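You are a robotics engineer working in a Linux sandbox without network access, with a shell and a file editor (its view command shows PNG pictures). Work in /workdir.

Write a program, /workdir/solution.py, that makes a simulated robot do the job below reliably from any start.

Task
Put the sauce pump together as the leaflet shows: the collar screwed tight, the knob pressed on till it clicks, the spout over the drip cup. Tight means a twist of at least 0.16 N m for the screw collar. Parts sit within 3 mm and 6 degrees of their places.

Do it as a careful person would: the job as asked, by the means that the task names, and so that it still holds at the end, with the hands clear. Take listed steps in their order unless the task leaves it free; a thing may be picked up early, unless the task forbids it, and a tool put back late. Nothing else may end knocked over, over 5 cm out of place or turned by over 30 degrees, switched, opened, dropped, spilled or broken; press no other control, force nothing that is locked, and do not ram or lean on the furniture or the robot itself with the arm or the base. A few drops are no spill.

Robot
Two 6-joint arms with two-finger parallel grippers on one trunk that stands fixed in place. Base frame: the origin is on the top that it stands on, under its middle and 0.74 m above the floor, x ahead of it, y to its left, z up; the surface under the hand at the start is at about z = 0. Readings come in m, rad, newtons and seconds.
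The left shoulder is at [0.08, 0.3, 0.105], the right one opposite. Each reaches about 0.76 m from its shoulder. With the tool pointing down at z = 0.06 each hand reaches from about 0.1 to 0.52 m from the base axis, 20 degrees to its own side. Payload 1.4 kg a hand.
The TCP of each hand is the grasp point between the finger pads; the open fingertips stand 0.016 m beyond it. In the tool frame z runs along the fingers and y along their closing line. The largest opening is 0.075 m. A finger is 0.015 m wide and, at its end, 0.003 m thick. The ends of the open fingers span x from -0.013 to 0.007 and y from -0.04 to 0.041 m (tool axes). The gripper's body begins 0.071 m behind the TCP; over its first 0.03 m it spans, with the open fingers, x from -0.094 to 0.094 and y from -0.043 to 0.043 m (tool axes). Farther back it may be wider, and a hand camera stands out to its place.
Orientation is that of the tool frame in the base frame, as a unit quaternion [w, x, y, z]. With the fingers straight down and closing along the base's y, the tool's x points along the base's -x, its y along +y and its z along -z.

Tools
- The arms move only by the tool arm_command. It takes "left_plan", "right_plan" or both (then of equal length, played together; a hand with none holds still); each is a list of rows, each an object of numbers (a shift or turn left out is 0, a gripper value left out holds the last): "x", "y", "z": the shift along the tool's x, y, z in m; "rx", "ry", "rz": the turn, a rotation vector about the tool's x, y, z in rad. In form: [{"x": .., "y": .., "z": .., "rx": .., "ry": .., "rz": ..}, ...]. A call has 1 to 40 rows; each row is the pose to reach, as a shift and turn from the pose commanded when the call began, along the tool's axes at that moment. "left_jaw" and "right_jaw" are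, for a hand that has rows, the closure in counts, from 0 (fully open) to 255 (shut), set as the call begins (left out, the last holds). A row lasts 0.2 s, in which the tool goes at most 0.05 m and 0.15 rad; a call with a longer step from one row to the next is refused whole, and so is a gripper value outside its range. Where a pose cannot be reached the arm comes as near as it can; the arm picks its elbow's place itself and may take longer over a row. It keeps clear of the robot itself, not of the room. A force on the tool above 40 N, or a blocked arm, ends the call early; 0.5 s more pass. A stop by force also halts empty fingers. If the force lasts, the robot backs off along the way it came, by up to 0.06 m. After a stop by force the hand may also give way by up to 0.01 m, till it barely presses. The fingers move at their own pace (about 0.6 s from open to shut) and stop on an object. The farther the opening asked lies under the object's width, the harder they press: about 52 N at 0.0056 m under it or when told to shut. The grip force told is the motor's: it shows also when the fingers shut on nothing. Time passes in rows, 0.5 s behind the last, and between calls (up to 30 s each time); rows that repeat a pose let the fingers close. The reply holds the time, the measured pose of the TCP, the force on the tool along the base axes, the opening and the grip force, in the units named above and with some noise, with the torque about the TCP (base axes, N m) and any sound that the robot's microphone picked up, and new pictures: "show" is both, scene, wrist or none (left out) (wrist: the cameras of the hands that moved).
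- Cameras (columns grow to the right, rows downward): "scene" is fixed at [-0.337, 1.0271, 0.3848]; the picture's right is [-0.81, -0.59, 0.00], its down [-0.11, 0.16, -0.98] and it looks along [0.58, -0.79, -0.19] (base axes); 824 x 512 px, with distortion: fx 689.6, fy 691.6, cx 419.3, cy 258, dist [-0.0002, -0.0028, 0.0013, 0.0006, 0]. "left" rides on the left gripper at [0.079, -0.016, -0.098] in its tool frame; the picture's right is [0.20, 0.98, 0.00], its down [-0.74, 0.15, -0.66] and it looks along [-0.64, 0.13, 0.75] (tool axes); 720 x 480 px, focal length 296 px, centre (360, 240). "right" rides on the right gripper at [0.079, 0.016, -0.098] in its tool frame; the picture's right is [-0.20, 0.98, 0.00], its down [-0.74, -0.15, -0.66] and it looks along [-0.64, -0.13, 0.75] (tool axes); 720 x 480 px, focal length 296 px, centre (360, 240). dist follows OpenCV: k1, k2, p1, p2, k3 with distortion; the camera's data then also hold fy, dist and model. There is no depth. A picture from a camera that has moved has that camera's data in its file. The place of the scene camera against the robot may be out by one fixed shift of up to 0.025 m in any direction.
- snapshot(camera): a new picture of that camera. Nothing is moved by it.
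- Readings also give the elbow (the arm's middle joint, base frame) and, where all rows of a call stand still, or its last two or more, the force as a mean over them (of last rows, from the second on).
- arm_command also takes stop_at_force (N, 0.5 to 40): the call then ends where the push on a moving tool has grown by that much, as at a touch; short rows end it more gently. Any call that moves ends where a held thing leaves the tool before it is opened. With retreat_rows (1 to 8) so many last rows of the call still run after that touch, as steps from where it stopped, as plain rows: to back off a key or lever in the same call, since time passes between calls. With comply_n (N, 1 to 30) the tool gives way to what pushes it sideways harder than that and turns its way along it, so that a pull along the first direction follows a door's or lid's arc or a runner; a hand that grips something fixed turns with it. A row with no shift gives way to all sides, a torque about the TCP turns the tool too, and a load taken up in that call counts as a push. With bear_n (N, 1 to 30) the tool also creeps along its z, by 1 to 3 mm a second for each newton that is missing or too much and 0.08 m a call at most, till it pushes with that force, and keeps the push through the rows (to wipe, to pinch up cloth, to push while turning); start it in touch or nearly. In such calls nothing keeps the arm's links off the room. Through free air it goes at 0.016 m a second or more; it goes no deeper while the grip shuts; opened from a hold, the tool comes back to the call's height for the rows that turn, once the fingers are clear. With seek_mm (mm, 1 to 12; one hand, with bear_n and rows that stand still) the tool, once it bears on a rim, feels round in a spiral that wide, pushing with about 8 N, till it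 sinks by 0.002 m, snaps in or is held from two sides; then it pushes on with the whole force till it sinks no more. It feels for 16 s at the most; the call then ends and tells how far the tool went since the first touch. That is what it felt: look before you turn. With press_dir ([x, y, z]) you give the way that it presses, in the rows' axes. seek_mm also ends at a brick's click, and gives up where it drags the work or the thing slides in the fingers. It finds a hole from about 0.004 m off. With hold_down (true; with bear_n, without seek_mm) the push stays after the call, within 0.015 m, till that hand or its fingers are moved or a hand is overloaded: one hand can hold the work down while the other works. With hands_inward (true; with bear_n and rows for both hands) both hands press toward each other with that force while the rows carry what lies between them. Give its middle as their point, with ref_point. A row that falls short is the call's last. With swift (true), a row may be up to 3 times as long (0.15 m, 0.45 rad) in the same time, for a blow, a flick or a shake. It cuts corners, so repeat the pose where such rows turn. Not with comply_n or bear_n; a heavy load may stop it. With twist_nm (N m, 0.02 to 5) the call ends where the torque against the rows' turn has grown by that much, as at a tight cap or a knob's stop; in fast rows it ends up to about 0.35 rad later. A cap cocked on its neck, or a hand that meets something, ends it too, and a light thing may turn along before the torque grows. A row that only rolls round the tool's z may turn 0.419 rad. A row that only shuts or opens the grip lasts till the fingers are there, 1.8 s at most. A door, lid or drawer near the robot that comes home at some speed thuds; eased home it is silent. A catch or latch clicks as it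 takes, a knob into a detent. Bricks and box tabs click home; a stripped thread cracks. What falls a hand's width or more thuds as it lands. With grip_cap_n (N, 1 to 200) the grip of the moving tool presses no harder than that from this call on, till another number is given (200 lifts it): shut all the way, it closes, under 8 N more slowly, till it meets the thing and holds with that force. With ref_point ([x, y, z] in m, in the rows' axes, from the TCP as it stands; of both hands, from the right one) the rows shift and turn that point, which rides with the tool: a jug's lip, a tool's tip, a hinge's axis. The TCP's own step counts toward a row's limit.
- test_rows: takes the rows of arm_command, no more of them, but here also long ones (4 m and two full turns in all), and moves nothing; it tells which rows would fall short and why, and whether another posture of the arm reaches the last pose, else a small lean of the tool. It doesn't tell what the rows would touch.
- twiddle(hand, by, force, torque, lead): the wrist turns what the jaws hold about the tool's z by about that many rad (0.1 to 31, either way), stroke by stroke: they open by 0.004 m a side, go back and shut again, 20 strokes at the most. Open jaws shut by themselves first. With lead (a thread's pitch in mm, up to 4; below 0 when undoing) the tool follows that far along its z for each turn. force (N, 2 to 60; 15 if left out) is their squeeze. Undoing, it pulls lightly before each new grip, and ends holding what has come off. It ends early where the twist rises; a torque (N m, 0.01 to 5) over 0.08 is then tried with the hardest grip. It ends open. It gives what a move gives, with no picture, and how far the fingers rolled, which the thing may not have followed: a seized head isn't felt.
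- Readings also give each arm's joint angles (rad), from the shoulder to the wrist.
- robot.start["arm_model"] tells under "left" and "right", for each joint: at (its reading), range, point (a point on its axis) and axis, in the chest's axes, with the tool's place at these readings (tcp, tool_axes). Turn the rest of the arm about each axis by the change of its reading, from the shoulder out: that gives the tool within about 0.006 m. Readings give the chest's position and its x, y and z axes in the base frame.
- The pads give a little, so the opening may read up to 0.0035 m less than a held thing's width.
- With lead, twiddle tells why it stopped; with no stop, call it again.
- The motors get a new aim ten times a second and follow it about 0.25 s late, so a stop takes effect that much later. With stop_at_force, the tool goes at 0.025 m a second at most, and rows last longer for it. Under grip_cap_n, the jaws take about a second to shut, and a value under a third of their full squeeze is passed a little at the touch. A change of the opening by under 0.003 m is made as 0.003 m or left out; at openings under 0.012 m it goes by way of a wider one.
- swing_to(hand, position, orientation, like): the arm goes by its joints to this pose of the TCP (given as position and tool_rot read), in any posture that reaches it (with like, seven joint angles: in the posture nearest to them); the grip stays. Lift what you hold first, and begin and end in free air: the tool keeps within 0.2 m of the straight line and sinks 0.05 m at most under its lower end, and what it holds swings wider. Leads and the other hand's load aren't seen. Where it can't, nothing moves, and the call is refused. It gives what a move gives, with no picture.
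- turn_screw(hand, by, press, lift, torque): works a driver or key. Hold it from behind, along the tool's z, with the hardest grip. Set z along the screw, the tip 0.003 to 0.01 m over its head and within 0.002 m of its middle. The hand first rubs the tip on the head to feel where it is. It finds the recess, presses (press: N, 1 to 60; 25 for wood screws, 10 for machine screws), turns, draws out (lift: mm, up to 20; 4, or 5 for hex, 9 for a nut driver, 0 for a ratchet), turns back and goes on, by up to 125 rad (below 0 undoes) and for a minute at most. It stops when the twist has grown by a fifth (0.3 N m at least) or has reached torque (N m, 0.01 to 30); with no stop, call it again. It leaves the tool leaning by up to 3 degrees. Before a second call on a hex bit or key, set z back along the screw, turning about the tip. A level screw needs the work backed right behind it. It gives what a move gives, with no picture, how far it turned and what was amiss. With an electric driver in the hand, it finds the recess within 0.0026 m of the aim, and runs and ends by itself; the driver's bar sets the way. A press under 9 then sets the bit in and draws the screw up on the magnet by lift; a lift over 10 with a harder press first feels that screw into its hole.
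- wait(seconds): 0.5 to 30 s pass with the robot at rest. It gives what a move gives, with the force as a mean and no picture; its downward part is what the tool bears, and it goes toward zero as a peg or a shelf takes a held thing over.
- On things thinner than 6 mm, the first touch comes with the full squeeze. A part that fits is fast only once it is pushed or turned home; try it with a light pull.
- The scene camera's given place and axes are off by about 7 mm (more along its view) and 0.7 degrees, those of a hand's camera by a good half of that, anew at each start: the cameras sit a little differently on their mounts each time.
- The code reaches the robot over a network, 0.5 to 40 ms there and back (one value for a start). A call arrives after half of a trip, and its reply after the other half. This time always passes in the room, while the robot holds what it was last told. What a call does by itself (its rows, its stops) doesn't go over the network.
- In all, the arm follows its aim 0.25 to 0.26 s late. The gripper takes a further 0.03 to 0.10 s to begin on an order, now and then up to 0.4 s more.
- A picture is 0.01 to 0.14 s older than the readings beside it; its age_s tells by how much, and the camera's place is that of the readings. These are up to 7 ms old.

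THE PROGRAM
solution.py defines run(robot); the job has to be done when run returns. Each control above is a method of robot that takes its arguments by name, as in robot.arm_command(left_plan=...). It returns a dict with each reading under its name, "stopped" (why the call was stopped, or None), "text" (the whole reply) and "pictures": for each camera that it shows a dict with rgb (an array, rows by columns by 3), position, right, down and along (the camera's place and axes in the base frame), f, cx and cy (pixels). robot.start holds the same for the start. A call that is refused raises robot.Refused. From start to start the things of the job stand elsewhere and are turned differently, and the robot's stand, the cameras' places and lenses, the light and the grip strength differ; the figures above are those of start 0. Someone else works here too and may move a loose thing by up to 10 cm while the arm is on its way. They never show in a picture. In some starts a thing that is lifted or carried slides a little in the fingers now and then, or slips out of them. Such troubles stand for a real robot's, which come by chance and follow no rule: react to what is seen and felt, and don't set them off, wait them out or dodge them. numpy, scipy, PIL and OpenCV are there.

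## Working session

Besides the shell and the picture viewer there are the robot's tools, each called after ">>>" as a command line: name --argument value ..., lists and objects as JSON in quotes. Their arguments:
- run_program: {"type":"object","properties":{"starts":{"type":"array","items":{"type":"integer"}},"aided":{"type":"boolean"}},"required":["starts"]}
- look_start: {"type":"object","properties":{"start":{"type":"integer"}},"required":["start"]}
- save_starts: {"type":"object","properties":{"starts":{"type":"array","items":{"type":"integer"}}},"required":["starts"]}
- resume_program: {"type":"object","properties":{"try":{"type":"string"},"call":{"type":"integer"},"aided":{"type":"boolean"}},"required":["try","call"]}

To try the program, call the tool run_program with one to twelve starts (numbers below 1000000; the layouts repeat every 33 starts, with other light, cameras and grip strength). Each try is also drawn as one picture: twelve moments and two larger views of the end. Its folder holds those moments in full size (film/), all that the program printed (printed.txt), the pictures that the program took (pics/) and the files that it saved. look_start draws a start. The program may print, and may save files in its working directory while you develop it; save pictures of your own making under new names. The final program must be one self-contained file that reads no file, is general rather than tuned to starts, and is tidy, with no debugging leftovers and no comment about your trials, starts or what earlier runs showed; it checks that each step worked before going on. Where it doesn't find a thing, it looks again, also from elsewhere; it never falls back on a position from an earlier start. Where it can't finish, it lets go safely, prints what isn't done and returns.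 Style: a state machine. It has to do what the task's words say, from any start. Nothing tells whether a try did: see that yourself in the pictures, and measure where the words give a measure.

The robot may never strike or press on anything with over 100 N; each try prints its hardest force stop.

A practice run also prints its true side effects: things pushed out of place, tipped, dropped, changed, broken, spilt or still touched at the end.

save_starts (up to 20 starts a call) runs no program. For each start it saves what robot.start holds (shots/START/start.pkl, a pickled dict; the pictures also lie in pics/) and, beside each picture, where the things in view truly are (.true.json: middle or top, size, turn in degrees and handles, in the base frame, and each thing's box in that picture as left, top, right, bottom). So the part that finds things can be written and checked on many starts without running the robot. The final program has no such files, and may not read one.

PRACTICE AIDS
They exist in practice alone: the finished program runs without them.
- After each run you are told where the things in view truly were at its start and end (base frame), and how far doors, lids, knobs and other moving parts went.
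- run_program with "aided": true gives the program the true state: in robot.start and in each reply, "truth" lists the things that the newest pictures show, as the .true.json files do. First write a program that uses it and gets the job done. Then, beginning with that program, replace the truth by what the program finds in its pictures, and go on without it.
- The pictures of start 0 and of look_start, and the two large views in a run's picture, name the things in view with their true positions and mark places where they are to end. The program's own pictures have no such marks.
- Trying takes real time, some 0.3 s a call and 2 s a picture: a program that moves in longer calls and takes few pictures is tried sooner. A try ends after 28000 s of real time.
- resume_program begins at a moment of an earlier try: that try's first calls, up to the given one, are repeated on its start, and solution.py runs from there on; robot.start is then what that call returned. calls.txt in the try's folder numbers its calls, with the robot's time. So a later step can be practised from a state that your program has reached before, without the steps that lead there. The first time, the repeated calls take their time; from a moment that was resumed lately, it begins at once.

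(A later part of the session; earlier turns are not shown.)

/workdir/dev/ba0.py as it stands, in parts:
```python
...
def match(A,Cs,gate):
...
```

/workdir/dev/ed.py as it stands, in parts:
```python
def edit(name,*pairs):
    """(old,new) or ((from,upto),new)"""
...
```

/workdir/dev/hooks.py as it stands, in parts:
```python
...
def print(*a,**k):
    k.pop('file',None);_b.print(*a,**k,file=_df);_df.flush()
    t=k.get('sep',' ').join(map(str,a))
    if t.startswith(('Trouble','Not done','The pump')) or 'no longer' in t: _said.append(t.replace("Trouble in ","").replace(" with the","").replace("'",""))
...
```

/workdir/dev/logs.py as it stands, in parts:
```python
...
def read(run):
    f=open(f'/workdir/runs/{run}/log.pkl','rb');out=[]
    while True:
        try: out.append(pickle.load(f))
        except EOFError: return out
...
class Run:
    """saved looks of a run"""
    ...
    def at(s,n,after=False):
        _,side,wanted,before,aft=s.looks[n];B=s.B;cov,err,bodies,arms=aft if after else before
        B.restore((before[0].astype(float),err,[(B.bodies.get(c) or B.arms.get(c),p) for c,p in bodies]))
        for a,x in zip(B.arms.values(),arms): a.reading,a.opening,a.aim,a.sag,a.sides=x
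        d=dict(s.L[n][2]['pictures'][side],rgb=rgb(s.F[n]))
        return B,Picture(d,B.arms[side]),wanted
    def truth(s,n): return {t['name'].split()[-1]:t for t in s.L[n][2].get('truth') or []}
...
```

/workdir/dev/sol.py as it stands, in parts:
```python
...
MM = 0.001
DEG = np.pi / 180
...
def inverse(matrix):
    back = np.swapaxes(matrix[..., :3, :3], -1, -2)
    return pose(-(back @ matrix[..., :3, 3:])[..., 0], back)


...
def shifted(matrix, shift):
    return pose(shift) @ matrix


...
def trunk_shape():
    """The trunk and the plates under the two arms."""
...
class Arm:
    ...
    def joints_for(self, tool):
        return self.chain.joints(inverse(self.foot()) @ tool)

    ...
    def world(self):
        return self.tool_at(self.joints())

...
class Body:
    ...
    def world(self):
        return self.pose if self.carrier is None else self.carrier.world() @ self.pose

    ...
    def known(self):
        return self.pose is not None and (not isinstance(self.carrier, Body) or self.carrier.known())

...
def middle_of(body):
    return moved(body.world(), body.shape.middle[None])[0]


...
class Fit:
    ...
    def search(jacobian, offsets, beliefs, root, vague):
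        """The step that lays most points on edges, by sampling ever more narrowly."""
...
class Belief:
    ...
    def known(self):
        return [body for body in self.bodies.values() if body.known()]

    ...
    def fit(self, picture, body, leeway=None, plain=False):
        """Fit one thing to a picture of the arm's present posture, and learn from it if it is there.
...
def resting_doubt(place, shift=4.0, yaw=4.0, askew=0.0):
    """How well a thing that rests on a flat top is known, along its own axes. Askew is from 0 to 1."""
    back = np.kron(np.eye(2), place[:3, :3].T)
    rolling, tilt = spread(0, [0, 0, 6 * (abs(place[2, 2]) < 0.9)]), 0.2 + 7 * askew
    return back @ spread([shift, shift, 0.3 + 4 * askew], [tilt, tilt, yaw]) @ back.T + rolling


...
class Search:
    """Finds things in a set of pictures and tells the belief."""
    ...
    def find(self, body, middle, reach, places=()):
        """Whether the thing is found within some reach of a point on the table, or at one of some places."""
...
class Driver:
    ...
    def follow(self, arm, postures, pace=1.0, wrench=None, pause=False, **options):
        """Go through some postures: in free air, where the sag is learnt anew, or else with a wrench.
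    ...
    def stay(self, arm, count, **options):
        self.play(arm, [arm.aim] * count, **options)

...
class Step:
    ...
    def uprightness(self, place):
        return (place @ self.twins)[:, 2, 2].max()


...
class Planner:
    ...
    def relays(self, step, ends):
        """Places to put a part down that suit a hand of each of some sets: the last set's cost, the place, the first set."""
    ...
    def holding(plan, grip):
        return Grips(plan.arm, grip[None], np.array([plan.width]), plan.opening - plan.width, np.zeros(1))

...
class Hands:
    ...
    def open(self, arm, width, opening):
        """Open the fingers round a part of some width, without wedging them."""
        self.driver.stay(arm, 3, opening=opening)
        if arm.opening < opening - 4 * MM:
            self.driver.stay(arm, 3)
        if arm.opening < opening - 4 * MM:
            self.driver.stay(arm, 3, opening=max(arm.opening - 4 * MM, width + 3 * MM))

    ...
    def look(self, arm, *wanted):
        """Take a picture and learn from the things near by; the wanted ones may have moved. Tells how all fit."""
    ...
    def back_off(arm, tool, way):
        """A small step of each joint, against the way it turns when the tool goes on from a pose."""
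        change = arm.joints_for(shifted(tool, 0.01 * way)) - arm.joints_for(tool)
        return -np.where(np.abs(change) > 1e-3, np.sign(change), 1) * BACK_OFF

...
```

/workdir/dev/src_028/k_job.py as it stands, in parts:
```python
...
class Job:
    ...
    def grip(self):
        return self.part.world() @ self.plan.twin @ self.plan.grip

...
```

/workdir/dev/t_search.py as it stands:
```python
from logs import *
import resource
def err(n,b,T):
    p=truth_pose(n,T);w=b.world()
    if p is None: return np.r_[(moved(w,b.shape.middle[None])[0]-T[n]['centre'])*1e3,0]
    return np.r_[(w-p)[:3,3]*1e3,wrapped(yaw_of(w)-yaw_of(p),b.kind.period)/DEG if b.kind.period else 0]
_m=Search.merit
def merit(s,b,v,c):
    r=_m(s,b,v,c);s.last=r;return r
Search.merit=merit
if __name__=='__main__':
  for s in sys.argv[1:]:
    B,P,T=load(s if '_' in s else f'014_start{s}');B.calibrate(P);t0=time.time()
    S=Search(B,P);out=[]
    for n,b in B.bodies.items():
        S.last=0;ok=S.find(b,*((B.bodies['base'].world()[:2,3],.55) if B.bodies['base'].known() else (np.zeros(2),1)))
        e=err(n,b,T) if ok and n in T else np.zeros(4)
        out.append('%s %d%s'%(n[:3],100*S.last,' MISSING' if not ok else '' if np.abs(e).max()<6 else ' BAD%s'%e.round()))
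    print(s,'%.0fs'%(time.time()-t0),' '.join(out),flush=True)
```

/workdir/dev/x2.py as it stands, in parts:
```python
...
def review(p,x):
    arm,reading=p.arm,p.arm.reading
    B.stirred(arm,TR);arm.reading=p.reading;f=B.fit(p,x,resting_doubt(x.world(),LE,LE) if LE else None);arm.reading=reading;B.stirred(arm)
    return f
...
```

```bash
cd /workdir/dev; cat src/g_driver*; cat t_grip.py; export OMP_NUM_THREADS=1; python t_grip.py '02[568]' | tail -40
```

```text
# ---------------------------------------------------------------------------
# Driver: turns true joint angles into the robot's rows.
# ---------------------------------------------------------------------------

STIFFNESS = np.array([380.0, 380.0, 380.0, 10.0, 10.0, 10.0])
LATE_ROWS = np.array([0, 0, 0, 0.6, 0.6, 0.6])
FRICTION = np.array([0.8, 2.8, 1.8, 9.0, 8.0, 9.0]) * 1e-3
WIDEST = 0.075
IN_THE_WAY = "the other arm is in the way"
AIM_RANGE = JOINT_LOW + 0.002, JOINT_HIGH - 0.002


class Trouble(Exception):
    """A step cannot go on as planned."""


class NoWay(Trouble):
    """There is no clear way to a posture; nothing has moved."""


class Stopped(Trouble):
    """The robot has ended a motion early."""


class Driver:
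    def __init__(self, robot, belief):
        self.robot, self.belief, self.reply, self.heard = robot, belief, robot.start, ""

    def call(self, arm, name, **arguments):
        before = arm.reading
        try:
            self.reply = getattr(self.robot, name)(**arguments)
        except self.robot.Refused as refusal:
            raise Trouble(f"refused: {refusal}") from None
        for each in self.belief.arms.values():
            each.read(self.reply)
        travel = np.abs(arm.reading - before).max()
        self.belief.stirred(arm, travel, 0.9 * np.exp(-travel / 0.3))
        return self.reply

    @staticmethod
    def rows(arm, aims):
        """Rows through some aims; a turn that passes half a circle goes on without a jump."""
        here, steps = arm.chain.forward(arm.aim), [np.zeros(6)]
        for tool in arm.chain.forward(np.array(aims)):
            steps.append(step_between(here, tool))
            if np.linalg.norm(steps[-1][3:] - steps[-2][3:]) > np.pi:
                steps[-1][3:] -= 2 * np.pi * unit(steps[-1][3:])
        return [dict(zip(("x", "y", "z", "rx", "ry", "rz"), map(float, step))) for step in steps[1:]]

    def play(self, arm, aims, opening=None, **options):
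        """One row for each aim. Raises Stopped where the robot stops or falls short."""
        if opening is not None:
            options[f"{arm.side}_jaw"] = int(round(255 * np.clip(1 - opening / WIDEST, 0, 1)))
        aims = np.clip(aims, *AIM_RANGE)
        while len(aims):
            turns = np.abs(aims[:40] - arm.aim) @ [1, 0, 0, 1, 1, 1]
            count = max(np.cumprod(turns < 3.0).sum(), 1)
            some, aims = aims[:count], aims[count:]
            reply = self.call(arm, "arm_command", **{f"{arm.side}_plan": self.rows(arm, some)}, **options)
            self.heard += str(reply.get("heard") or "")
            arm.aim = some[-1]
            if reply["stopped"] or "out of reach" in reply["text"]:
                arm.aim, arm.aim_known, arm.sides = arm.reading, False, np.zeros(6)
                raise Stopped(reply["stopped"] or (IN_THE_WAY if "the other arm" in reply["text"] else "out of reach"))

    @staticmethod
    def paced(arm, corners, pace):
        """Aims from the present one through some corners, starting and ending gently."""
        corners = np.array([arm.aim, *corners])
        fine = np.concatenate([corners[:1]] + [np.linspace(a, b, 13)[1:] for a, b in zip(corners, corners[1:])])
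        tools = arm.chain.forward(fine)
        shifts = np.linalg.norm(np.diff(tools[:, :3, 3], axis=0), axis=1) / 0.042
        turns = np.linalg.norm(turn_vector(np.swapaxes(tools[:-1, :3, :3], 1, 2) @ tools[1:, :3, :3]), axis=1) / 0.13
        way = np.r_[0, np.cumsum(np.maximum(shifts, turns) / pace + 1e-9)]
        speeds = np.ones(int(way[-1] + 1.9))
        speeds[0] = speeds[-1] = 0.55
        marks = np.cumsum(speeds) * way[-1] / speeds.sum()
        return list(np.array([np.interp(marks, way, column) for column in fine.T]).T)

    @staticmethod
    def aims(arm, postures, wrench=np.zeros(6)):
        """Aims that bring the joints through some postures and bear a wrench, and the ways they last turn."""
        if not np.isfinite(postures).all():
            raise Trouble("out of reach")
        aims, sides, here = [], arm.sides, arm.joints()
        for q in postures:
            turning = np.abs(q - here) > 2e-3
            sides, here = np.where(turning, np.sign(q - here), sides), np.where(turning, q, here)
            torques = arm.chain.twists(q).T @ wrench
            aims.append(q - arm.joints() + arm.reading + arm.sag + sides * FRICTION + torques / STIFFNESS)
        return aims, sides

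    def follow(self, arm, postures, pace=1.0, wrench=None, pause=False, **options):
        """Go through some postures: in free air, where the sag is learnt anew, or else with a wrench.

        With pause, the arm comes to rest before the small step to the last posture.
        """
        aims, arm.sides = self.aims(arm, postures, np.zeros(6) if wrench is None else wrench)
        path = self.paced(arm, aims[:-1], pace) + [aims[-2]] * 2 + [(aims[-2] + aims[-1]) / 2] if pause else \
            self.paced(arm, aims, pace)
        path = np.array([arm.aim] + path + [aims[-1]] * 3)
        if pace < 0.5:
            path += LATE_ROWS * np.gradient(path, axis=0)
        self.play(arm, path[1:], **options)
        if wrench is None:
            arm.sag = arm.aim - arm.reading - arm.sides * FRICTION

    def force(self, arm):
        return np.array(self.reply.get(f"{arm.side}_mean force", self.reply[f"{arm.side}_wrist_force"]))

    def twist(self, arm):
        return self.reply[f"{arm.side}_ft_torque"][2]

    def stay(self, arm, count, **options):
        self.play(arm, [arm.aim] * count, **options)

    def pin(self, arm):
        """In free air, make sure that the robot aims where this program thinks it does."""
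        if not arm.aim_known:
            tool = arm.chain.forward(arm.aim)
            x, y, z, w = map(float, Rotation.from_matrix(tool[:3, :3]).as_quat())
            with contextlib.suppress(Trouble):
                reply = self.call(arm, "swing_to", hand=arm.side, position=tool[:3, 3].tolist(),
                                  orientation=[w, x, y, z])
                arm.aim_known = not reply["stopped"]

    def verdict(self, arm, postures):
        """What the robot says of a way through some postures."""
        aims = np.clip(self.paced(arm, self.aims(arm, postures)[0], 2.0), *AIM_RANGE)
        rows = self.rows(arm, aims[::-1][::len(aims) // 40 + 1][::-1])
        try:
            return self.robot.test_rows(**{f"{arm.side}_plan": rows})["text"]
        except self.robot.Refused:
            return "the rows would fall short"

    def allows(self, arm, postures):
        return "fall short" not in self.verdict(arm, postures)

    def forbids(self, arm, tool):
        """Whether the robot finds a pose too near to its own body, by whatever way."""
        text = self.verdict(arm, [arm.joints_for(tool)])
        return "robot's body" in text and "no clear posture" in text

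    def picture(self, arm):
        return Picture(self.robot.snapshot(camera=arm.side)["pictures"][arm.side], arm)


import glob,re,numpy as np,sys
np.set_printoptions(precision=1,suppress=True,linewidth=170)
num=lambda s:np.array(re.findall(r'-?\d+\.?\d*(?:e-?\d+)?',s),float)
seqs=[]
for f in sorted(glob.glob('/workdir/runs/%s_start*/dbg.txt'%sys.argv[1])):
    cur=[];name=None
    for l in open(f):
        m=re.match(r'  (\w+) (left|right) cost',l)
        if m: name=m[1]
        if l.startswith('   at grip'): cur.append(num(l[:l.index(']')]))
        elif l.startswith('   held'): seqs.append((f.split('/')[-2],name,cur,num(l[:l.index(']')])));cur=[]
        elif l.endswith('grasp\n'): cur=[]
print(len(seqs),np.bincount([len(s[2]) for s in seqs]))
a=np.array([s[2][0] for s in seqs]);print('first',a.mean(0),a.std(0),np.percentile(np.abs(a),[50,90,99],axis=0))
for k in (1,2,3):
    h=np.array([s[3][2] for s in seqs if len(s[2])==k and s[1] not in('spring','ball')]);print(k,'held z',len(h),np.percentile(h,[0,10,50,90,100]))
for s in [s for s in seqs if len(s[2])==3][:22]: print(s[0],s[1],*s[2],s[3][:3])
228 [  0 163  35  30]
first [ 0.  -0.  -0.5] [1.  0.9 1. ] [[0.6 0.6 0.8]
 [1.5 1.5 1.8]
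 [3.2 2.2 2.6]]
1 held z 136 [-1.4 -0.6  0.8  1.9  2.9]
2 held z 29 [-2.2 -1.5 -0.3  0.9  1.3]
3 held z 27 [-2.5 -1.2  0.2  1.8  3.6]
025_start48 cup [ 1.4 -0.1 -1.6] [-2.5  0.1  0.2] [ 2.4  0.4 -0.2] [-0.1 -2.  -1.2]
025_start48 spout [ 3.1  1.5 -0.6] [-1.8 -3.4 -2.5] [0.1 0.9 0.1] [-1.1  1.6  0.4]
025_start49 plunger [ 2.1 -1.9 -0.1] [-2.4  0.8 -1.5] [-1.2  0.2 -0.4] [-0.8 -0.4 -0.7]
025_start49 ring [-0.4  0.2 -2.2] [-3.9 -0.1 -0.5] [ 3.4  0.6 -0.6] [-0.3 -1.2 -1. ]
025_start49 knob [-2.  -2.3  2.8] [-0.7  2.5 -0.4] [ 0.2 -0.1 -0.7] [ 0.1 -0.7  0.1]
025_start50 ring [-1.5 -0.5 -0.6] [-0.1 -0.6  1.7] [-1.2  1.  -1.9] [-1.7 -0.1 -1. ]
025_start54 jar [ 0.5 -0.8  1.6] [-1.6 -0.1  1.6] [ 0.8 -1.  -1.4] [-0.4  1.7  1.4]
025_start55 barrel [ 0.1 -0.3 -2.4] [0.1 2.1 0.8] [ 1.2 -1.8  0.2] [2.3 2.3 0.4]
026_start57 knob [ 0.9  0.4 -1.8] [-4.   0.1 -0.5] [ 3.  -0.5  1.4] [-1.   1.   0.3]
026_start59 cup [ 1.8 -0.6 -2. ] [-3.  -0.7  0.3] [2.7 0.1 1.4] [-0.2  0.6  2.3]
026_start59 jar [-0.1  0.1 -2. ] [-0.7  0.4  1.9] [-0.1  0.1 -1.1] [ 0.3 -0.2  1. ]
026_start59 barrel [ 3.4 -0.7 -0.8] [-3.3  0.1 -1.6] [ 4.5 -0.3  1.8] [ 3.3 -1.3  0.6]
026_start60 cup [-0.8  2.2 -1.3] [ 1.8 -4.4  0.7] [-0.8  1.8 -0. ] [-0.1 -0.4 -0.2]
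026_start62 ball [-1.7  0.6 -1.1] [ 0.1 -1.8 -0.1] [ 2.1  0.2 -0.2] [ 1.4 -0.7  1.9]
026_start63 cup [ 0.9 -1.2 -2.4] [-1.6  2.2  0. ] [ 0.3 -2.  -0.3] [ 0.2 -2.  -1.3]
026_start63 jar [ 2.1 -1.1 -1.4] [ 0.1  2.  -0.1] [-0.5 -1.4 -1.3] [-0.6 -0.4  1.5]
026_start64 jar [ 0.9  1.  -2.3] [ 0.8 -1.7  0.7] [ 1.2  0.5 -1.3] [ 0.6 -1.   3.6]
026_start64 collar [ 1.1 -0.2 -2.8] [-0.1  1.6  0. ] [ 0.7 -0.8 -0.4] [-0.2  0.8 -0. ]
026_start64 collar [ 0.6  1.5 -0.6] [-1.8  0.4 -1.3] [-0.3 -0.5  1.2] [-0.1  0.2 -2.5]
028_start72 collar [ 1.1 -0.5 -1.6] [-2.  -0.1  0.3] [ 0.  -0.3  0.6] [-0.  -0.3 -1.2]
028_start72 ring [ 2.2 -1.8  0.9] [ 1.6 -0.6  0. ] [-3.1  0.1 -1.6] [-0.   0.1  0.2]
028_start92 cup [-0.1  1.5  1.3] [ 2.9  0.2 -0.7] [-0.7 -1.5 -1.4] [-0.2  1.8  0.7]
```

```bash
cd /workdir/dev; export OMP_NUM_THREADS=1; cat > x.py <<'E'
from ed import edit
edit('e_belief',
('''    def review(self, picture, body):
''','''    def review(self, picture, body, leeway=None):
'''),
('''        fit = self.fit(picture, body)
        arm.reading = reading
''','''        fit = self.fit(picture, body, leeway)
        arm.reading = reading
'''))
edit('f_search',
('''        fits = [self.belief.review(view.picture, part) for view in chosen for part in parts or [body]]
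''','''        leeway = resting_doubt(body.world(), 3, 3) if count > 2 else None
        fits = [self.belief.review(view.picture, part, leeway if part is body else None)
                for view in chosen for part in parts or [body]]
'''),
('''(0.8 if body.world()[2, 2] < -0.9 and body.name != "knob" else 1)''','''(UPSIDE_DOWN.get(body.name, 1) if body.world()[2, 2] < -0.9 else 1)'''),
('''TRUNK = trunk_shape()
''','''TRUNK = trunk_shape()
UPSIDE_DOWN = {"cup": 0.7, "collar": 0.8}
'''))
edit('i_planner',
('''        grips = self.holding(plan, inverse(self.bodies[step.name].pose))
        found = [(cost - 4 * step.uprightness(place), place) for cost, place, _ in self.relays(step, lambda rest: [[grips]])]
''','''        hands = [self.holding(plan, grip) for grip in (inverse(self.bodies[step.name].pose), plan.twin @ plan.grip)]
        hands[1].costs += 6
        found = [(cost - 4 * step.uprightness(place), place) for cost, place, _ in self.relays(step, lambda rest: [hands])]
'''))
edit('j_hands',
('''    def come_near(self''','''    def come_again(self, arm, tool):
        """Step back a little and come to a pose anew along the fingers; a direct step would overshoot."""
        way = tool[:3, 2]
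        back = arm.joints_for(shifted(tool, -3 * MM * way)) + self.back_off(arm, tool, way)
        self.driver.follow(arm, [back, arm.joints_for(tool)], pause=True)

    def come_near(self'''))
edit('k_job',
(('''        for _ in range(3):
            self.hands.look(arm)
            miss = step_between''','''        self.driver.stay(arm, 3, opening=0.0'''),
'''        for _ in range(2):
            self.hands.look(arm)
            miss = (self.grip() - arm.world())[:3, 3]
            print("   at grip", miss / MM, self.hands.last)  # dbg
            if np.linalg.norm(miss[:2]) < 2.5 * MM and abs(miss[2]) < 1.5 * MM:
                break
            self.hands.come_again(arm, self.grip())
        print("   shut at", (self.grip() - arm.world())[:3, 3] / MM)  # dbg
'''))
E
python x.py; cat ed.py; python mk.py; grep -n "def grasp" -A22 src/k_job.py; cat t_fall.py; ls ../runs | tr '\n' ' '
```

```text
def edit(name,*pairs):
    """(old,new) or ((from,upto),new)"""
    p=f'/workdir/dev/src/{name}.py';s=open(p).read()
    for a,b in pairs:
        if isinstance(a,tuple):
            i=s.index(a[0]);j=s.index(a[1],i) if a[1] else len(s);s=s[:i]+b+s[j:]
        else:
            assert s.count(a)==1,(name,a,s.count(a));s=s.replace(a,b)
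    open(p,'w').write(s)
158:    def grasp(self):
159-        """Bring the fingers round the part and shut them."""
160-        arm, part = self.arm, self.part
161-        self.hands.slide(arm, self.grip(), speed=0.05)
162-        for _ in range(2):
163-            self.hands.look(arm)
164-            miss = (self.grip() - arm.world())[:3, 3]
165-            print("   at grip", miss / MM, self.hands.last)  # dbg
166-            if np.linalg.norm(miss[:2]) < 2.5 * MM and abs(miss[2]) < 1.5 * MM:
167-                break
168-            self.hands.come_again(arm, self.grip())
169-        print("   shut at", (self.grip() - arm.world())[:3, 3] / MM)  # dbg
170-        self.driver.stay(arm, 3, opening=0.0, grip_cap_n=self.step.squeeze)
171-        print(f"   opening {arm.opening / MM:.1f} of {self.plan.width / MM:.1f}", self.driver.reply[f"{arm.side}_grasp_force"])  # dbg
172-        if not -5 * MM < arm.opening - self.plan.width < 2.5 * MM:
173-            part.misses = 2
174-            raise Trouble("the fingers did not shut on it")
175-        self.belief.hand_over(part, arm)
176-        self.belief.centre(part, (self.plan.twin @ self.plan.grip)[:3, 3])
177-        if self.placed:
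178-            self.goal = Goal(self.bodies[self.step.carrier], self.step.seat, self.plan.twin)
179-            return self.fastening()
180-        self.goal = None
from t_plan import *
only=os.environ.get('ONLY')
for s in map(int,sys.argv[1:]):
    rng=np.random.default_rng(s);B,R,P=setup(s);out=[];t=time.time()
    if not B.bodies['base'].known(): continue
    for st in STEPS:
        b=B.bodies[st.name]
        if b.known() and len(b.kind.rests)>1 and (st.name!='spout' or B.bodies['holder'].known()):
            at=b.world()[:2,3];at=at+(B.bodies['base'].world()[:2,3]-at)*rng.uniform(0,.7)
            for k in range(50):
                r=rng.integers(1,len(b.kind.rests));p=upright(*(at+rng.normal(size=2)*.05),0,rng.uniform(0,6.3))@b.kind.rests[r]
                pts=moved(p,b.shape.points[::10])
                if min(o.shape.distance(moved(inverse(o.world()),pts)).min() for o in B.known() if o is not b)>.005: break
            B.put(b,None,p,spread(1,1));b.fallen=True;txt=st.name[:3]+str(r);t1=time.time()
            for k in range(5 if not only or st.name in only else 0):
                pl=sorted(P.plans(st),key=lambda p:p.cost)
                if not pl: txt+=' NONE(%.2f,%.2f)'%tuple(b.world()[:2,3]);break
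                p=pl[0];txt+=' %s%.0f'%(p.arm.side[0],p.cost)
                if p.relay is None: break
                txt+='>%.1f'%p.relay[2,2];B.put(b,None,p.relay,spread(1,1))
            out.append(txt+' %ds'%(time.time()-t1))
        B.put(b,B.bodies[st.carrier],st.seat,spread(1,1))
    print(s,' | '.join(out),flush=True)
002_start1 004_start0 005_start0 006_start4 007_start10 008_start0 008_start10 008_start3 009_start10 010_start10 011_start10 012_start10 013_start10 014_start0 014_start1 014_start11 014_start14 014_start20 014_start22 014_start25 014_start28 014_start31 014_start5 014_start7 014_start8 015_start9 016_start10 017_start10 018_start10 019_start10 019_start14 019_start3 020_start10 020_start14 020_start19 020_start25 020_start3 020_start8 021_start10 021_start14 021_start19 021_start25 021_start3 021_start8 022_start10 022_start14 022_start19 022_start25 022_start3 022_start8 023_start0 023_start1 023_start2 023_start25 023_start3 023_start4 023_start5 023_start6 024_start10 024_start11 024_start12 024_start13 024_start14 024_start7 024_start8 024_start9 025_start48 025_start49 025_start50 025_start51 025_start53 025_start54 025_start55 026_start56 026_start57 026_start59 026_start60 026_start61 026_start62 026_start63 026_start64 027_start10 027_start3 028_start72 028_start75 028_start80 028_start87 028_start92 028_start93 028_start94 028_start96 
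```

```bash
cd /workdir/dev; export OMP_NUM_THREADS=1; cat > t_again.py <<'E'
"""replays find_again searches"""
from logs import *
import re,t_search
for run in sys.argv[1:]:
    lines=open(f'/workdir/runs/{run}/dbg.txt').read().split('\n');R=None;dropped=set()
    for k,l in enumerate(lines):
        m=re.match(r'\d+ #(\d+) find_again',l)
        if not m or not lines[k+1].startswith('  found'): continue
        name=lines[k+1].split()[1];n0=int(m[1]);n1=int(re.match(r'\d+ #(\d+)',lines[k+2])[1]);R=R or Run(run)
        fallen=bool(re.search(r"with the %s: it (has slipped|is not on its seat|seems to have slid)"%name,'\n'.join(lines[max(k-14,0):k])))
        ns=[n for n in sorted(R.looks) if n0<n<=n1];P=[R.at(n,True)[1] for n in ns];B=R.B;T={}
        for n in range(n0,n1+1): T.update(R.truth(n))
        b=B.bodies[name];R.at(ns[0])
        if not b.known(): continue
        place=middle_of(b)[:2];R.at(ns[-1],True);b.pose=None;S=Search(B,P);t0=time.time()
        for b.fallen in (True,) if fallen else (False,True):
            S.last=0;ok=S.find(b,place,.2 if b.fallen else .16)
            if ok: break
        print(run[:3],run[9:],name,int(fallen),int(b.fallen),ok,'%.2f'%S.last,*((np.round(middle_of(b)*1e3),'%.2f'%b.world()[2,2]) if ok else ()),'|',*((np.round(np.array(T[name]['centre'])*1e3),'%.2f'%np.cos(T[name]['tilt']*DEG)) if name in T else [re.findall(r'\[[^\]]*\]',lines[k+1])[1]]),'%.0fs'%(time.time()-t0),flush=True)
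        b.fallen=False
E
(python t_search.py 0 1 11 14 20 22 25 28 31 5 7 8 > /tmp/s1.txt 2>&1 &); python t_again.py 024_start{7,8,9,10,12,13,14} 025_start{49,50,54} 026_start{62,63} 028_start{80,93,94} 2>&1 | cut -c1-140; sleep 20; cat /tmp/s1.txt
```

```text
024 7 cup 0 0 True 0.49 [236. 379.  10.] 1.00 | [237. 374.  10.] 1.00 1s
024 7 barrel 0 1 True 0.57 [346. 512.  20.] 0.09 | [347. 505.  21.] 0.10 9s
024 7 barrel 0 1 True 0.53 [216.  -0.  21.] 0.10 | [215.  -4.  21.] 0.10 10s
024 7 collar 0 1 True 0.43 [231. 364.  21.] 0.00 | [233. 356.  21.] 0.00 4s
024 7 spout 0 1 True 0.17 [-125.  412.   16.] -0.18 | [ 441. -114.   17.] -0.17 6s
024 7 spout 0 1 True 0.17 [-137.  521.   16.] -0.09 | [ 441. -114.   17.] -0.17 7s
024 7 spout 0 1 False 0.08 | [ 441. -114.   17.] -0.17 6s
024 7 spout 0 1 True 0.17 [-94. 527.  79.] 0.99 | [ 441. -114.   17.] -0.17 5s
024 7 spout 0 1 True 0.19 [-128.  502.   22.] -0.17 | [ 441. -114.   17.] -0.17 7s
024 7 spout 0 1 True 0.21 [-122.  501.   27.] -0.08 | [ 441. -114.   17.] -0.17 7s
024 8 lid 0 0 True 0.57 [423. 196.   7.] 1.00 | [423. 196.   7.] 1.00 3s
024 8 spring 0 0 True 0.22 [ 368. -360.   11.] -0.00 | [ 368. -358.   12.] 0.00 1s
024 8 ring 0 0 True 0.60 [ 474. -374.    7.] 1.00 | [ 473. -371.    7.] 1.00 1s
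024 8 knob 0 0 True 0.30 [ 380. -105.   13.] 1.00 | [ 381. -104.   14.] -1.00 1s
024 9 jar 1 1 True 0.41 [ 288. -272.   86.] 1.00 | [ 286. -276.   87.] 1.00 6s
024 9 lid 0 0 True 0.52 [ 297. -119.    7.] 1.00 | [ 297. -123.    7.] 1.00 3s
024 9 plunger 0 1 True 0.34 [ 372. -503.   13.] -0.16 | [ 368. -502.   16.] -0.12 5s
024 9 knob 0 0 True 0.29 [ 240. -581.   14.] 1.00 | [ 239. -582.   14.] -1.00 1s
024 10 cup 0 0 True 0.55 [264. 145.  10.] 1.00 | [263. 144.  10.] 1.00 1s
024 10 ball 0 0 True 0.61 [464. 168.   8.] 1.00 | [461. 167.   8.] 0.98 1s
024 10 plunger 0 0 True 0.54 [ 502. -175.   42.] 1.00 | [ 501. -174.   43.] 1.00 2s
024 10 spout 0 1 True 0.21 [ 486. -403.   16.] -0.18 | [ 482. -400.   17.] -0.17 12s
024 10 spout 0 1 True 0.23 [ 484. -405.   17.] -0.17 | [ 482. -400.   17.] -0.17 12s
024 12 lid 0 0 True 0.70 [174. 381.   7.] 1.00 | [171. 379.   7.] 1.00 3s
024 12 spring 0 0 True 0.36 [110.  14.  11.] 0.00 | [105.  17.  12.] 0.00 2s
024 12 base 0 0 True 0.40 [233. 159.  19.] 1.00 | [230. 158.  19.] 1.00 11s
024 12 base 0 0 True 0.41 [234. 156.  18.] 1.00 | [230. 158.  19.] 1.00 10s
024 12 base 0 0 True 0.44 [233. 156.  19.] 1.00 | [230. 158.  19.] 1.00 10s
024 12 base 0 0 True 0.42 [233. 158.  19.] 1.00 | [230. 158.  19.] 1.00 9s
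024 13 lid 0 0 True 0.49 [435. 354.   7.] 1.00 | [431. 353.   7.] 1.00 2s
024 13 ball 0 0 True 0.55 [460. -48.   8.] 1.00 | [457. -47.   8.] 0.99 1s
024 13 ring 0 0 True 0.52 [110. 120.   7.] 1.00 | [106. 118.   7.] 1.00 1s
024 14 jar 0 0 True 0.55 [437. 472.  50.] 1.00 | [431. 474.  50.] 1.00 3s
024 14 barrel 0 0 True 0.44 [266. 434.  52.] 1.00 | [263. 434.  52.] 1.00 2s
024 14 plunger 0 1 True 0.25 [333. 293.   9.] -0.10 | [333. 294.   9.] -0.10 3s
025 49 knob 0 0 True 0.28 [ 505. -213.   14.] 1.00 | [ 507.16 -212.25   13.7 ] 1s
025 49 knob 0 0 True 0.29 [202. 315.  14.] 1.00 | [198.71 312.25  20.08] 1s
025 50 cup 0 0 True 0.47 [226. 246.  10.] 1.00 | [226.38 246.43   9.91] 1s
025 54 jar 0 0 True 0.55 [414. 475.  50.] 1.00 | [414.21 475.48  50.02] 2s
026 62 lid 0 0 True 0.63 [193. 417.   7.] 1.00 | [193.34 416.69   6.98] 3s
026 63 cup 0 0 True 0.47 [248.  43.  10.] 1.00 | [247.66  43.28   9.8 ] 1s
028 80 jar 0 0 True 0.57 [442. 526.  50.] 1.00 | [442.47 525.97  49.98] 2s
028 93 jar 0 0 True 0.58 [379. 597.  50.] 1.00 | [378.87 597.44  49.99] 2s
028 94 jar 0 0 True 0.51 [405. -22.  50.] 1.00 | [405.12 -22.15  50.05] 1s
0 40s hol 38 lid 52 bas 37 lea 40 BAD[ 6. -0. -0.  0.] kno 45 rin 57 bal 66 cup 46 col 47 jar 53 spo 40 bar 40 plu 59 spr 52
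1 41s hol 39 lid 53 bas 37 lea 40 kno 37 rin 54 bal 57 cup 38 col 50 jar 55 spo 38 bar 35 plu 57 spr 48
11 42s hol 44 lid 54 bas 33 lea 40 BAD[ 6. -4. -0. -0.] kno 44 rin 37 bal 60 cup 42 col 39 jar 49 spo 40 bar 33 plu 59 BAD[ 2. -6.  0.  0.] spr 50
14 38s hol 42 lid 49 bas 40 lea 43 kno 45 rin 64 bal 55 cup 47 col 56 jar 56 spo 45 bar 44 plu 57 spr 52
```

```bash
cd /workdir/runs; sleep 200; cat /tmp/s1.txt | tail -n +5; for f in 028_start*/printed.txt; do echo $f $(cut -c1-600 $f); done
```

```text
20 37s hol 40 lid 57 bas 39 lea 43 kno 47 rin 54 bal 60 cup 51 col 50 jar 54 spo 40 bar 42 plu 63 spr 53
22 36s hol 43 lid 60 bas 42 lea 44 kno 47 rin 55 bal 59 cup 54 col 54 jar 61 spo 40 bar 47 plu 51 spr 70
25 36s hol 40 lid 48 bas 39 lea 41 kno 42 rin 57 bal 47 cup 50 col 43 jar 46 spo 38 bar 35 plu 61 spr 34
28 38s hol 41 lid 53 bas 37 lea 42 BAD[ 8.  7. -0.  1.] kno 45 rin 56 BAD[ 7. -1. -0.  0.] bal 52 cup 45 col 43 jar 49 spo 38 BAD[ 7. -1. -1. -0.] bar 34 BAD[ -1.   2.  -0. -28.] plu 58 spr 37 BAD[ 7.  2. -0.  0.]
31 2s hol 0 MISSING lid 0 MISSING bas 0 MISSING lea 0 MISSING kno 0 MISSING rin 0 MISSING bal 0 MISSING cup 0 MISSING col 0 MISSING jar 0 MISSING spo 0 MISSING bar 0 MISSING plu 0 MISSING spr 0 MISSING
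5 36s hol 44 lid 44 bas 33 lea 42 BAD[ 8. -2. -0. -1.] kno 45 rin 58 bal 61 cup 45 col 43 jar 49 spo 38 bar 35 BAD[  2.   2.  -0. -17.] plu 55 spr 63
7 2s hol 0 MISSING lid 0 MISSING bas 0 MISSING lea 0 MISSING kno 0 MISSING rin 0 MISSING bal 0 MISSING cup 0 MISSING col 0 MISSING jar 0 MISSING spo 0 MISSING bar 0 MISSING plu 0 MISSING spr 0 MISSING
028_start72/printed.txt approach cup: the robot would not take it in this way | insert barrel: it does not go in | carry plunger: it seems to have slid in the fingers | The pump is put together. (cpu 116 s, 305 MB, 887 calls)
028_start75/printed.txt approach cup: the cup is not where it was | carry cup: no way to its place | check cup: the cup is not where it was | approach cup: the cup is not where it was | choose cup: no hand can bring it in | Not done: cup, jar, lid, barrel, ball, spring, plunger, collar, ring, knob, spout (cpu 195 s, 340 MB, 450 calls)
028_start80/printed.txt approach jar: the jar is not where it was | check plunger: it does not sit right | The pump is put together. (cpu 93 s, 327 MB, 740 calls)
028_start87/printed.txt grasp spring: out of reach | The pump is put together. (cpu 105 s, 321 MB, 915 calls)
028_start92/printed.txt insert lid: it does not go in | Not done: lid, barrel, ball, spring, plunger, collar, ring, knob, spout (cpu 114 s, 335 MB, 1345 calls)
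028_start93/printed.txt approach jar: the jar is not where it was | The pump is put together. (cpu 120 s, 321 MB, 824 calls)
028_start94/printed.txt approach cup: the jar is not where it was | carry jar: it seems to have slid in the fingers | The pump is put together. (cpu 105 s, 317 MB, 788 calls)
028_start96/printed.txt approach ball: out of reach | The pump is put together. (cpu 104 s, 320 MB, 700 calls)
```

```bash
cd /workdir/runs; grep -n "barrel .* cost\|Trouble" 028_start72/dbg.txt; awk '/  barrel .* cost/{f=1} /barrel is in place/{f=0} f' 028_start72/dbg.txt | cut -c1-130 | head -90
```

```text
9:Trouble in 'approach' with the cup: the robot would not take it in this way
104:  barrel left cost 1.7 tilt 22 relay False
173:Trouble in 'insert' with the barrel: it does not go in
264:Trouble in 'carry' with the plunger: it seems to have slid in the fingers
  barrel left cost 1.7 tilt 22 relay False
282 #206 approach
   align [0.22 0.51 0.13] 0.7 lid0.28/222 bar0.32/339 plu0.61/133
290 #213 grasp
   at grip [-0.54 -1.14 -1.34] [ 0.1   0.26 -0.16] bas0.31/125 jar0.47/32 lid0.58/152 bar0.40/382 plu0.59/146
   opening 47.5 of 48.0 45.2
294 #216 lift
   held [-1.53 -0.27  2.07  0.04  0.61  0.4 ] bar0.44/356 lid0.43/143 plu0.59/141 hold 0.40/0.41
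296 #218 carry
300 #221 insert
   align [ 2.3  -1.25  0.98] 0.5 bar0.42/354 bas0.26/174 jar0.74/59 lid0.44/338 hold 0.39/0.40
   align [ 1.53 -0.98 -1.29] 0.1 bar0.42/352 bas0.31/180 jar0.71/60 lid0.41/351 hold 0.40/0.40
   align [-0.33 -0.08 -1.26] 0.2 bar0.42/346 bas0.31/206 jar0.69/67 lid0.43/352 hold 0.40/0.40
   to 87.5: 89.2 [-0.78 -0.38] [-0.17 -0.19  0.01] 0.6 N
   to 85.2: 87.4 [-1.14 -0.98] [-0.18 -0.2   0.01] 0.1 N
   to 83.4: 85.0 [-1.26 -1.38] [-0.12 -0.35  0.03] 0.5 N
   to 81.0: 83.1 [-1.33 -1.33] [ 0.02 -0.29  0.04] 0.1 N
   seen 83.2 bar0.40/346 bas0.28/233 jar0.68/70 lid0.40/394
   to 79.2: 80.6 [-0.4  -0.51] [ 0.09 -0.43  0.34] 0.5 N
   to 76.6: 78.4 [-0.3  -0.95] [-0.01 -0.48  0.69] 0.5 N
   to 74.4: 77.3 [-0.01 -1.47] [-0.02 -0.48  0.68] -0.4 N
   to 16.0: 19.7 [ 0.73 -0.78] [-0.16 -0.26 -0.04] -0.9 N
   to 14.0: 17.5 [-0.66 -0.05] [ 0.01  0.19 -0.02] -0.8 N
   to 11.5: 14.6 [-0.82 -1.03] [ 0.01  0.19 -0.01] -1.3 N
   to 10.6: 13.6 [-0.69 -1.96] [-0.14  0.12 -0.01] -1.0 N
   to 9.6: 13.3 [ 0.1 -3.3] [-0.35 -0.04  0.09] -1.1 N
   to 19.0: 22.6 [-0.49 -3.75] [-0.53 -0.07  0.34] -1.8 N
   to 16.0: 18.5 [ 0.23 -1.61] [-0.15  0.01 -0.  ] -0.8 N
   to 14.0: 16.0 [ 0.95 -0.23] [ 0.06 -0.13  0.29] -4.2 N
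   to 11.5: 15.4 [ 1.76 -1.22] [-0.01 -0.23  0.41] -0.9 N
   to 11.4: 15.2 [ 2.48 -1.93] [ 0.01 -0.57  0.84] -2.2 N
   to 11.2: 14.1 [ 2.01 -2.18] [-0.06 -0.5   1.34] -0.8 N
   to 19.0: 23.8 [ 2.01 -2.81] [-0.05 -0.63  1.59] -5.2 N
   to 16.0: 17.5 [ 0.67 -0.89] [ 0.01 -0.22  0.17] -0.9 N
   to 14.0: 15.7 [ 0.19 -0.81] [ 0.05 -0.08  0.15] -0.9 N
   to 11.5: 14.2 [ 0.52 -1.35] [ 0.01 -0.19  0.17] -0.7 N
   to 10.2: 14.0 [ 1.24 -1.81] [-0.04 -0.3   0.18] -0.8 N
   to 10.0: 13.7 [ 1.82 -2.38] [-0.14 -0.27  0.16] -2.8 N
   to 19.0: 21.6 [ 0.63 -0.96] [ 0.19 -0.03  0.23] -1.8 N
   to 16.0: 17.6 [ 0.98 -1.03] [-0.2  -0.16  0.34] -0.9 N
   to 14.0: 16.6 [ 1.41 -0.69] [ 0.   -0.25  0.15] -1.1 N
   to 11.5: 15.3 [ 1.84 -1.15] [-0.05 -0.36  0.16] -1.0 N
   to 11.3: 15.3 [ 1.62 -1.41] [-0.13 -0.34  0.04] -1.3 N
   to 11.3: 15.2 [ 1.72 -1.24] [-0.03 -0.38  0.07] -1.1 N
   to 19.0: 22.7 [ 2.05 -1.44] [-0.14 -0.44  0.43] -4.3 N
   to 16.0: 19.1 [ 0.36 -0.78] [-0.11 -0.2   0.09] -0.9 N
   to 14.0: 18.1 [ 0.52 -0.67] [0.01 0.   0.25] -0.5 N
   to 11.5: 15.9 [ 0.8  -0.94] [ 0.1  -0.01  0.42] -0.9 N
   to 11.9: 15.8 [ 1.44 -1.11] [ 0.09 -0.24  0.68] -0.8 N
   to 11.8: 15.6 [ 1.68 -0.98] [ 0.09 -0.25  0.68] -1.3 N
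   to 19.0: 22.8 [ 1.69 -0.97] [ 0.02 -0.17  1.19] -4.7 N
   to 16.0: 17.9 [ 0.26 -0.72] [-0.16  0.08  0.24] -1.0 N
   to 14.0: 15.9 [ 0.62 -0.1 ] [0.12 0.11 0.02] -2.9 N
   to 11.5: 14.8 [ 1.21 -0.81] [0.07 0.   0.03] -1.6 N
   to 10.8: 14.5 [ 1.8  -1.22] [ 0.02 -0.1   0.03] -1.3 N
   to 10.5: 14.3 [ 2.62 -0.88] [-0.01 -0.1   0.13] -1.1 N
   to 19.0: 22.1 [ 2.41 -0.24] [ 0.33 -0.26 -0.01] -4.1 N
   to 16.0: 17.4 [ 0.58 -0.46] [ 0.33 -0.13  0.08] -0.6 N
   to 14.0: 16.7 [-0.87 -1.27] [-0.05  0.2   0.22] -3.7 N
   to 11.5: 15.0 [-2.2 -1.5] [-0.    0.33  0.25] -0.7 N
   to 11.0: 14.3 [-3.21 -1.35] [0.16 0.38 0.16] -0.6 N
   to 10.3: 13.5 [-3.71 -1.98] [0.03 0.43 0.24] -0.8 N
   to 19.0: 22.2 [-4.92 -0.73] [0.3  0.58 0.42] -1.0 N
   to 16.0: 18.5 [ 0.29 -1.29] [0.01 0.13 0.3 ] -2.9 N
   to 14.0: 16.6 [1.52 0.08] [ 0.14 -0.05  0.46] -2.7 N
   to 11.5: 15.2 [1.59 0.1 ] [ 0.13 -0.06  0.46] -0.6 N
   to 11.2: 15.1 [1.34 0.08] [ 0.3  -0.01  0.38] -1.9 N
   to 11.1: 14.1 [1.09 0.29] [ 0.3  -0.02  0.38] -0.6 N
   to 19.0: 23.4 [1.83 0.99] [ 0.46 -0.22  0.44] -4.5 N
Trouble in 'insert' with the barrel: it does not go in
424 #292 take_up
   examined 0.40/0.40 [-0.31 -0.11  0.87 -1.01 -1.28 -2.61]
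438 #303 resume
438 #303 carry
444 #308 insert
   align [ 1.19 -2.05 -0.85] 0.5 bar0.38/350 bas0.33/176 jar0.69/63 lid0.42/350 hold 0.36/0.39
   align [-0.15  0.88  0.07] 0.5 bar0.38/352 bas0.35/191 jar0.69/61 lid0.41/345 hold 0.36/0.40
   align [1.05 0.53 0.69] 0.6 bar0.40/351 bas0.37/186 jar0.69/64 lid0.44/339 hold 0.37/0.41
   align [ 0.14 -1.55  0.43] 0.3 bar0.37/350 bas0.35/179 jar0.67/62 lid0.40/329 hold 0.35/0.37
   align [-0.12  0.26 -0.07] 0.5 bar0.37/342 bas0.39/199 jar0.70/63 lid0.42/338 hold 0.36/0.38
   to 87.5: 87.8 [0.43 0.9 ] [-0.13 -0.02  0.38] 0.6 N
   to 83.8: 83.8 [1.23 0.29] [-0.27 -0.35  0.36] 2.6 N
   seen 83.7 bar0.38/341 bas0.37/203 jar0.65/67 lid0.38/360 cup0.43/61
   to 79.7: 80.0 [1.22 0.11] [-0.36 -0.54  0.64] 2.7 N
   to 76.0: 76.4 [1.34 0.1 ] [-0.58 -0.71  0.69] 2.6 N
   to 16.0: 17.2 [ 0.54 -1.37] [-0.5  -0.48 -0.34] -0.7 N
   to 14.0: 13.7 [-0.61 -0.23] [-0.19 -0.03  0.1 ] -0.2 N
   to 11.5: 10.4 [-0.71 -0.53] [-0.2  -0.03  0.09] 1.7 N
   to 6.4: 6.0 [-1.35 -0.37] [-0.06  0.07  0.25] 1.2 N
   seen 6.0 bar0.37/208 bas0.38/552 jar0.67/90 lid0.21/292 cup0.23/47 kno0.52/21
```

```bash
cd /workdir/runs; awk '/  plunger .* cost/{f=1} /plunger is in place/{f=0} f' 028_start80/dbg.txt | cut -c1-150 | head -50; grep -B6 -A3 "out of reach" 028_start87/dbg.txt 028_start96/dbg.txt | cut -c1-150
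```

```text
  plunger left cost 1.3 tilt 23 relay False
420 #299 approach
   align [ 0.28 -0.16 -0.63] 0.7 bas0.29/613 jar0.75/63 lid0.63/268 bar0.46/136 plu0.68/150 cup0.25/11
430 #305 grasp
   at grip [-0.08 -0.44  0.73] [ 0.13 -0.18 -0.13] bas0.30/556 jar0.83/32 lid0.54/79 bar0.54/43 plu0.65/179
   opening 8.9 of 10.0 35.3
435 #308 lift
   held [-0.05 -0.6  -0.49 -0.44  0.07  0.02] plu0.75/130 bas0.35/521 jar0.77/47 lid0.62/183 bar0.37/118 hold 0.65/0.65
436 #310 carry
442 #313 insert
   align [ 0.2  -0.82  1.01] 0.4 plu0.70/122 bas0.76/35 lid0.74/132 bar0.34/205 hold 0.61/0.61
   align [-0.45  0.24  0.16] 0.1 plu0.69/123 bas0.76/35 jar0.79/17 lid0.78/133 bar0.33/201 hold 0.59/0.59
   to 38.1: 38.2 [ 0.78 -0.  ] [-0.06 -0.12 -0.13] -0.1 N
   to 34.2: 34.2 [ 1.19 -0.56] [-0.08 -0.11 -0.01] -0.1 N
   seen 34.4 plu0.68/122 bas0.72/38 lid0.78/146 bar0.32/199
   to 30.4: 30.2 [ 1.68 -0.43] [-0.13 -0.02 -0.09] 0.3 N
   to 26.2: 25.5 [ 1.71 -0.43] [-0.12 -0.03 -0.09] 0.1 N
   to 7.0: 7.1 [ 0.42 -0.05] [-0.03 -0.28 -0.06] -0.0 N
   to 3.1: 3.6 [ 0.6  -0.11] [-0.01 -0.18 -0.06] -0.3 N
462 #325 release
467 #328 check
   seated [ 0.08 -0.09 -0.87  1.52  6.46 -0.  ] bas0.61/74 jar0.76/9 lid0.72/193 bar0.37/223 plu0.42/72 
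Trouble in 'check' with the plunger: it does not sit right
467 #329 back_away
470 #330 resume
470 #330 choose
  plunger left cost 1.9 tilt 20 relay False
470 #331 approach
   align [-0.31  0.23  0.08] 0.6 bas0.46/92 jar0.72/42 lid0.46/243 bar0.31/217 plu0.51/75
476 #337 grasp
   at grip [-0.6  -0.29 -1.33] [-0.14 -0.28  0.33] bas0.40/176 jar0.74/53 lid0.51/315 bar0.32/240 plu0.36/82
   opening 8.9 of 10.0 40.6
481 #340 lift
   held [ 0.31  0.75  2.17  0.88 -0.5  -0.41] plu0.70/121 bas0.47/96 jar0.70/36 lid0.57/150 bar0.33/196 hold 0.59/0.59
483 #342 carry
487 #345 insert
   align [0.54 0.76 0.15] 0.2 plu0.74/123 bas0.74/35 jar0.82/49 lid0.78/137 bar0.34/198 hold 0.64/0.64
   align [ 0.29 -0.63 -0.36] 0.3 plu0.72/123 bas0.67/37 jar0.83/49 lid0.77/139 bar0.37/207 hold 0.62/0.63
   to 38.1: 38.0 [ 0.92 -0.82] [-0.18 -0.19  0.35] 0.2 N
   to 34.0: 34.0 [ 1.13 -1.16] [-0.18 -0.19  0.34] 0.4 N
   seen 34.0 plu0.66/120 bas0.72/37 jar0.85/47 lid0.72/160 bar0.33/203
   to 30.0: 30.2 [ 0.6 -0.6] [-0.09 -0.27  0.37] -0.1 N
   to 26.2: 26.3 [ 0.72 -0.65] [-0.09 -0.27  0.37] -0.2 N
   to 7.0: 7.6 [-0.39 -1.25] [-0.07 -0.06 -0.22] -1.6 N
   to 3.6: 4.7 [-0.18 -1.9 ] [-0.05 -0.06 -0.33] -0.4 N
   to 2.0: 2.8 [-0.27 -1.95] [-0.02 -0.07 -0.44] -0.1 N
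508 #358 release
513 #361 check
   seated [ 0.06  0.04 -0.24 -0.57 -0.09 -0.  ] bas0.74/42 lid0.75/192 bar0.36/223 plu0.58/70 
028_start87/dbg.txt-337 #240 choose
028_start87/dbg.txt-  spring left cost 1.9 tilt 30 relay False
028_start87/dbg.txt-337 #240 approach
028_start87/dbg.txt-   align [-0.64 -1.09  1.35] 1.8 spr0.26/488 turn 0.27/481 -3 v585
028_start87/dbg.txt-   align [-0.63 -0.82 -0.82] 0.3 spr0.29/479
028_start87/dbg.txt-350 #249 grasp
028_start87/dbg.txt:Trouble in 'grasp' with the spring: out of reach
028_start87/dbg.txt-352 #250 back_away
028_start87/dbg.txt-355 #252 resume
028_start87/dbg.txt-355 #252 choose
--
028_start96/dbg.txt-   seated [-0.2   0.83  0.13  0.1   0.08 -0.  ] bas0.72/43 lid0.73/223 bar0.36/256 
028_start96/dbg.txt-The barrel is in place.
028_start96/dbg.txt-360 #246 resume
028_start96/dbg.txt-360 #246 choose
028_start96/dbg.txt-  ball right cost 10.8 tilt 30 relay False
028_start96/dbg.txt-360 #246 approach
028_start96/dbg.txt:Trouble in 'approach' with the ball: out of reach
028_start96/dbg.txt-369 #248 back_away
028_start96/dbg.txt-374 #250 resume
028_start96/dbg.txt-374 #250 choose
```

```bash
cd /workdir/dev; cat > t_lag.py <<'E'
import glob,re,numpy as np,sys,collections
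np.set_printoptions(precision=1,suppress=True,linewidth=170)
D=collections.defaultdict(list)
for f in sorted(glob.glob('/workdir/runs/%s_start*/dbg.txt'%sys.argv[1])):
    prev='';last=None
    for l in open(f):
        m=re.match(r'  (\w+) (left|right) cost',l)
        if m: name=m[1]
        m=re.match(r'   to (\S+): (\S+) .* (\S+) N',l)
        if m:
            t,h,F=map(float,m.groups())
            if prev.startswith('   align'): D[name,'first'].append((h-t,F))
            elif last is not None and last-t>12: D[name,'long %d'%(t//10*10)].append((h-t,F))
            last=h
        prev=l
for k,v in D.items():
    v=np.array(v);print(k,len(v),np.percentile(v[:,0],[0,10,50,90,100]),np.percentile(v[:,1],[0,50,90,100]))
E
python t_lag.py '02[568]'
```

```text
('cup', 'first') 25 [-3.  -1.  -0.1  0.7  1.3] [-1.2  0.   0.6  0.9]
('jar', 'first') 25 [-1.9 -0.9 -0.2  0.8  1. ] [-0.4  0.2  1.7  3.8]
('lid', 'first') 150 [-1.5 -0.8 -0.2  0.9  1.9] [-1.5  0.1  1.1  2.7]
('barrel', 'first') 96 [-1.2 -0.4  0.2  0.9  2.7] [-1.6  0.6  2.6  8. ]
('barrel', 'long 10') 20 [-1.2 -1.1  0.3  1.7  3.7] [-4.3 -1.1  0.4  2.5]
('ball', 'first') 18 [-1.7 -1.2  0.   1.6  2.3] [-0.4  0.2  1.   1.1]
('spring', 'first') 17 [-0.8 -0.6  0.1  0.7  1.3] [-0.4  0.4  0.9  1. ]
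('plunger', 'first') 17 [-0.9 -0.6  0.1  0.8  1.7] [-0.1  0.2  1.2  1.8]
('plunger', 'long 10') 7 [-0.3 -0.2  0.3  0.5  0.8] [-0.5  0.2  0.9  1. ]
('collar', 'first') 18 [-0.9 -0.5  0.1  0.8  1.7] [-0.9  0.2  2.4  5.8]
('collar', 'long 10') 16 [-1.7 -1.5  0.5  1.2  1.7] [-3.7 -0.6  0.9  1.6]
('ring', 'first') 16 [-0.5 -0.2  0.2  0.9  1.5] [-0.8  0.2  1.8  3. ]
('ring', 'long 0') 15 [-1.4 -0.6  0.3  2.4  3. ] [-3.  -0.5  0.1  1.7]
('knob', 'first') 21 [-1.3 -1.   0.   0.7  1. ] [-1.6  0.6  1.7  3.1]
('spout', 'first') 29 [-1.6 -0.6  0.4  2.6  3.2] [-0.8  0.8  2.7  4. ]
('spout', 'long 10') 16 [-2.  -1.1 -0.   1.3  2.1] [-3.5 -0.8  1.4  2.5]
('spring', 'long 70') 8 [-0.6 -0.5  0.2  0.6  0.7] [-0.9 -0.1  0.8  0.9]
('plunger', 'long 0') 10 [-0.8 -0.3  0.2  1.   1.6] [-1.6 -0.1  0.6  0.7]
('spring', 'long 60') 3 [1.7 1.9 2.8 4.5 4.9] [-2.6 -2.2  1.2  2.1]
('spout', 'long 0') 4 [-0.5 -0.4 -0.1  0.2  0.3] [-2.5 -0.8 -0.5 -0.4]
('jar', 'long 0') 1 [0.5 0.5 0.5 0.5 0.5] [0.6 0.6 0.6 0.6]
('ring', 'long 10') 1 [1.2 1.2 1.2 1.2 1.2] [-1. -1. -1. -1.]
```

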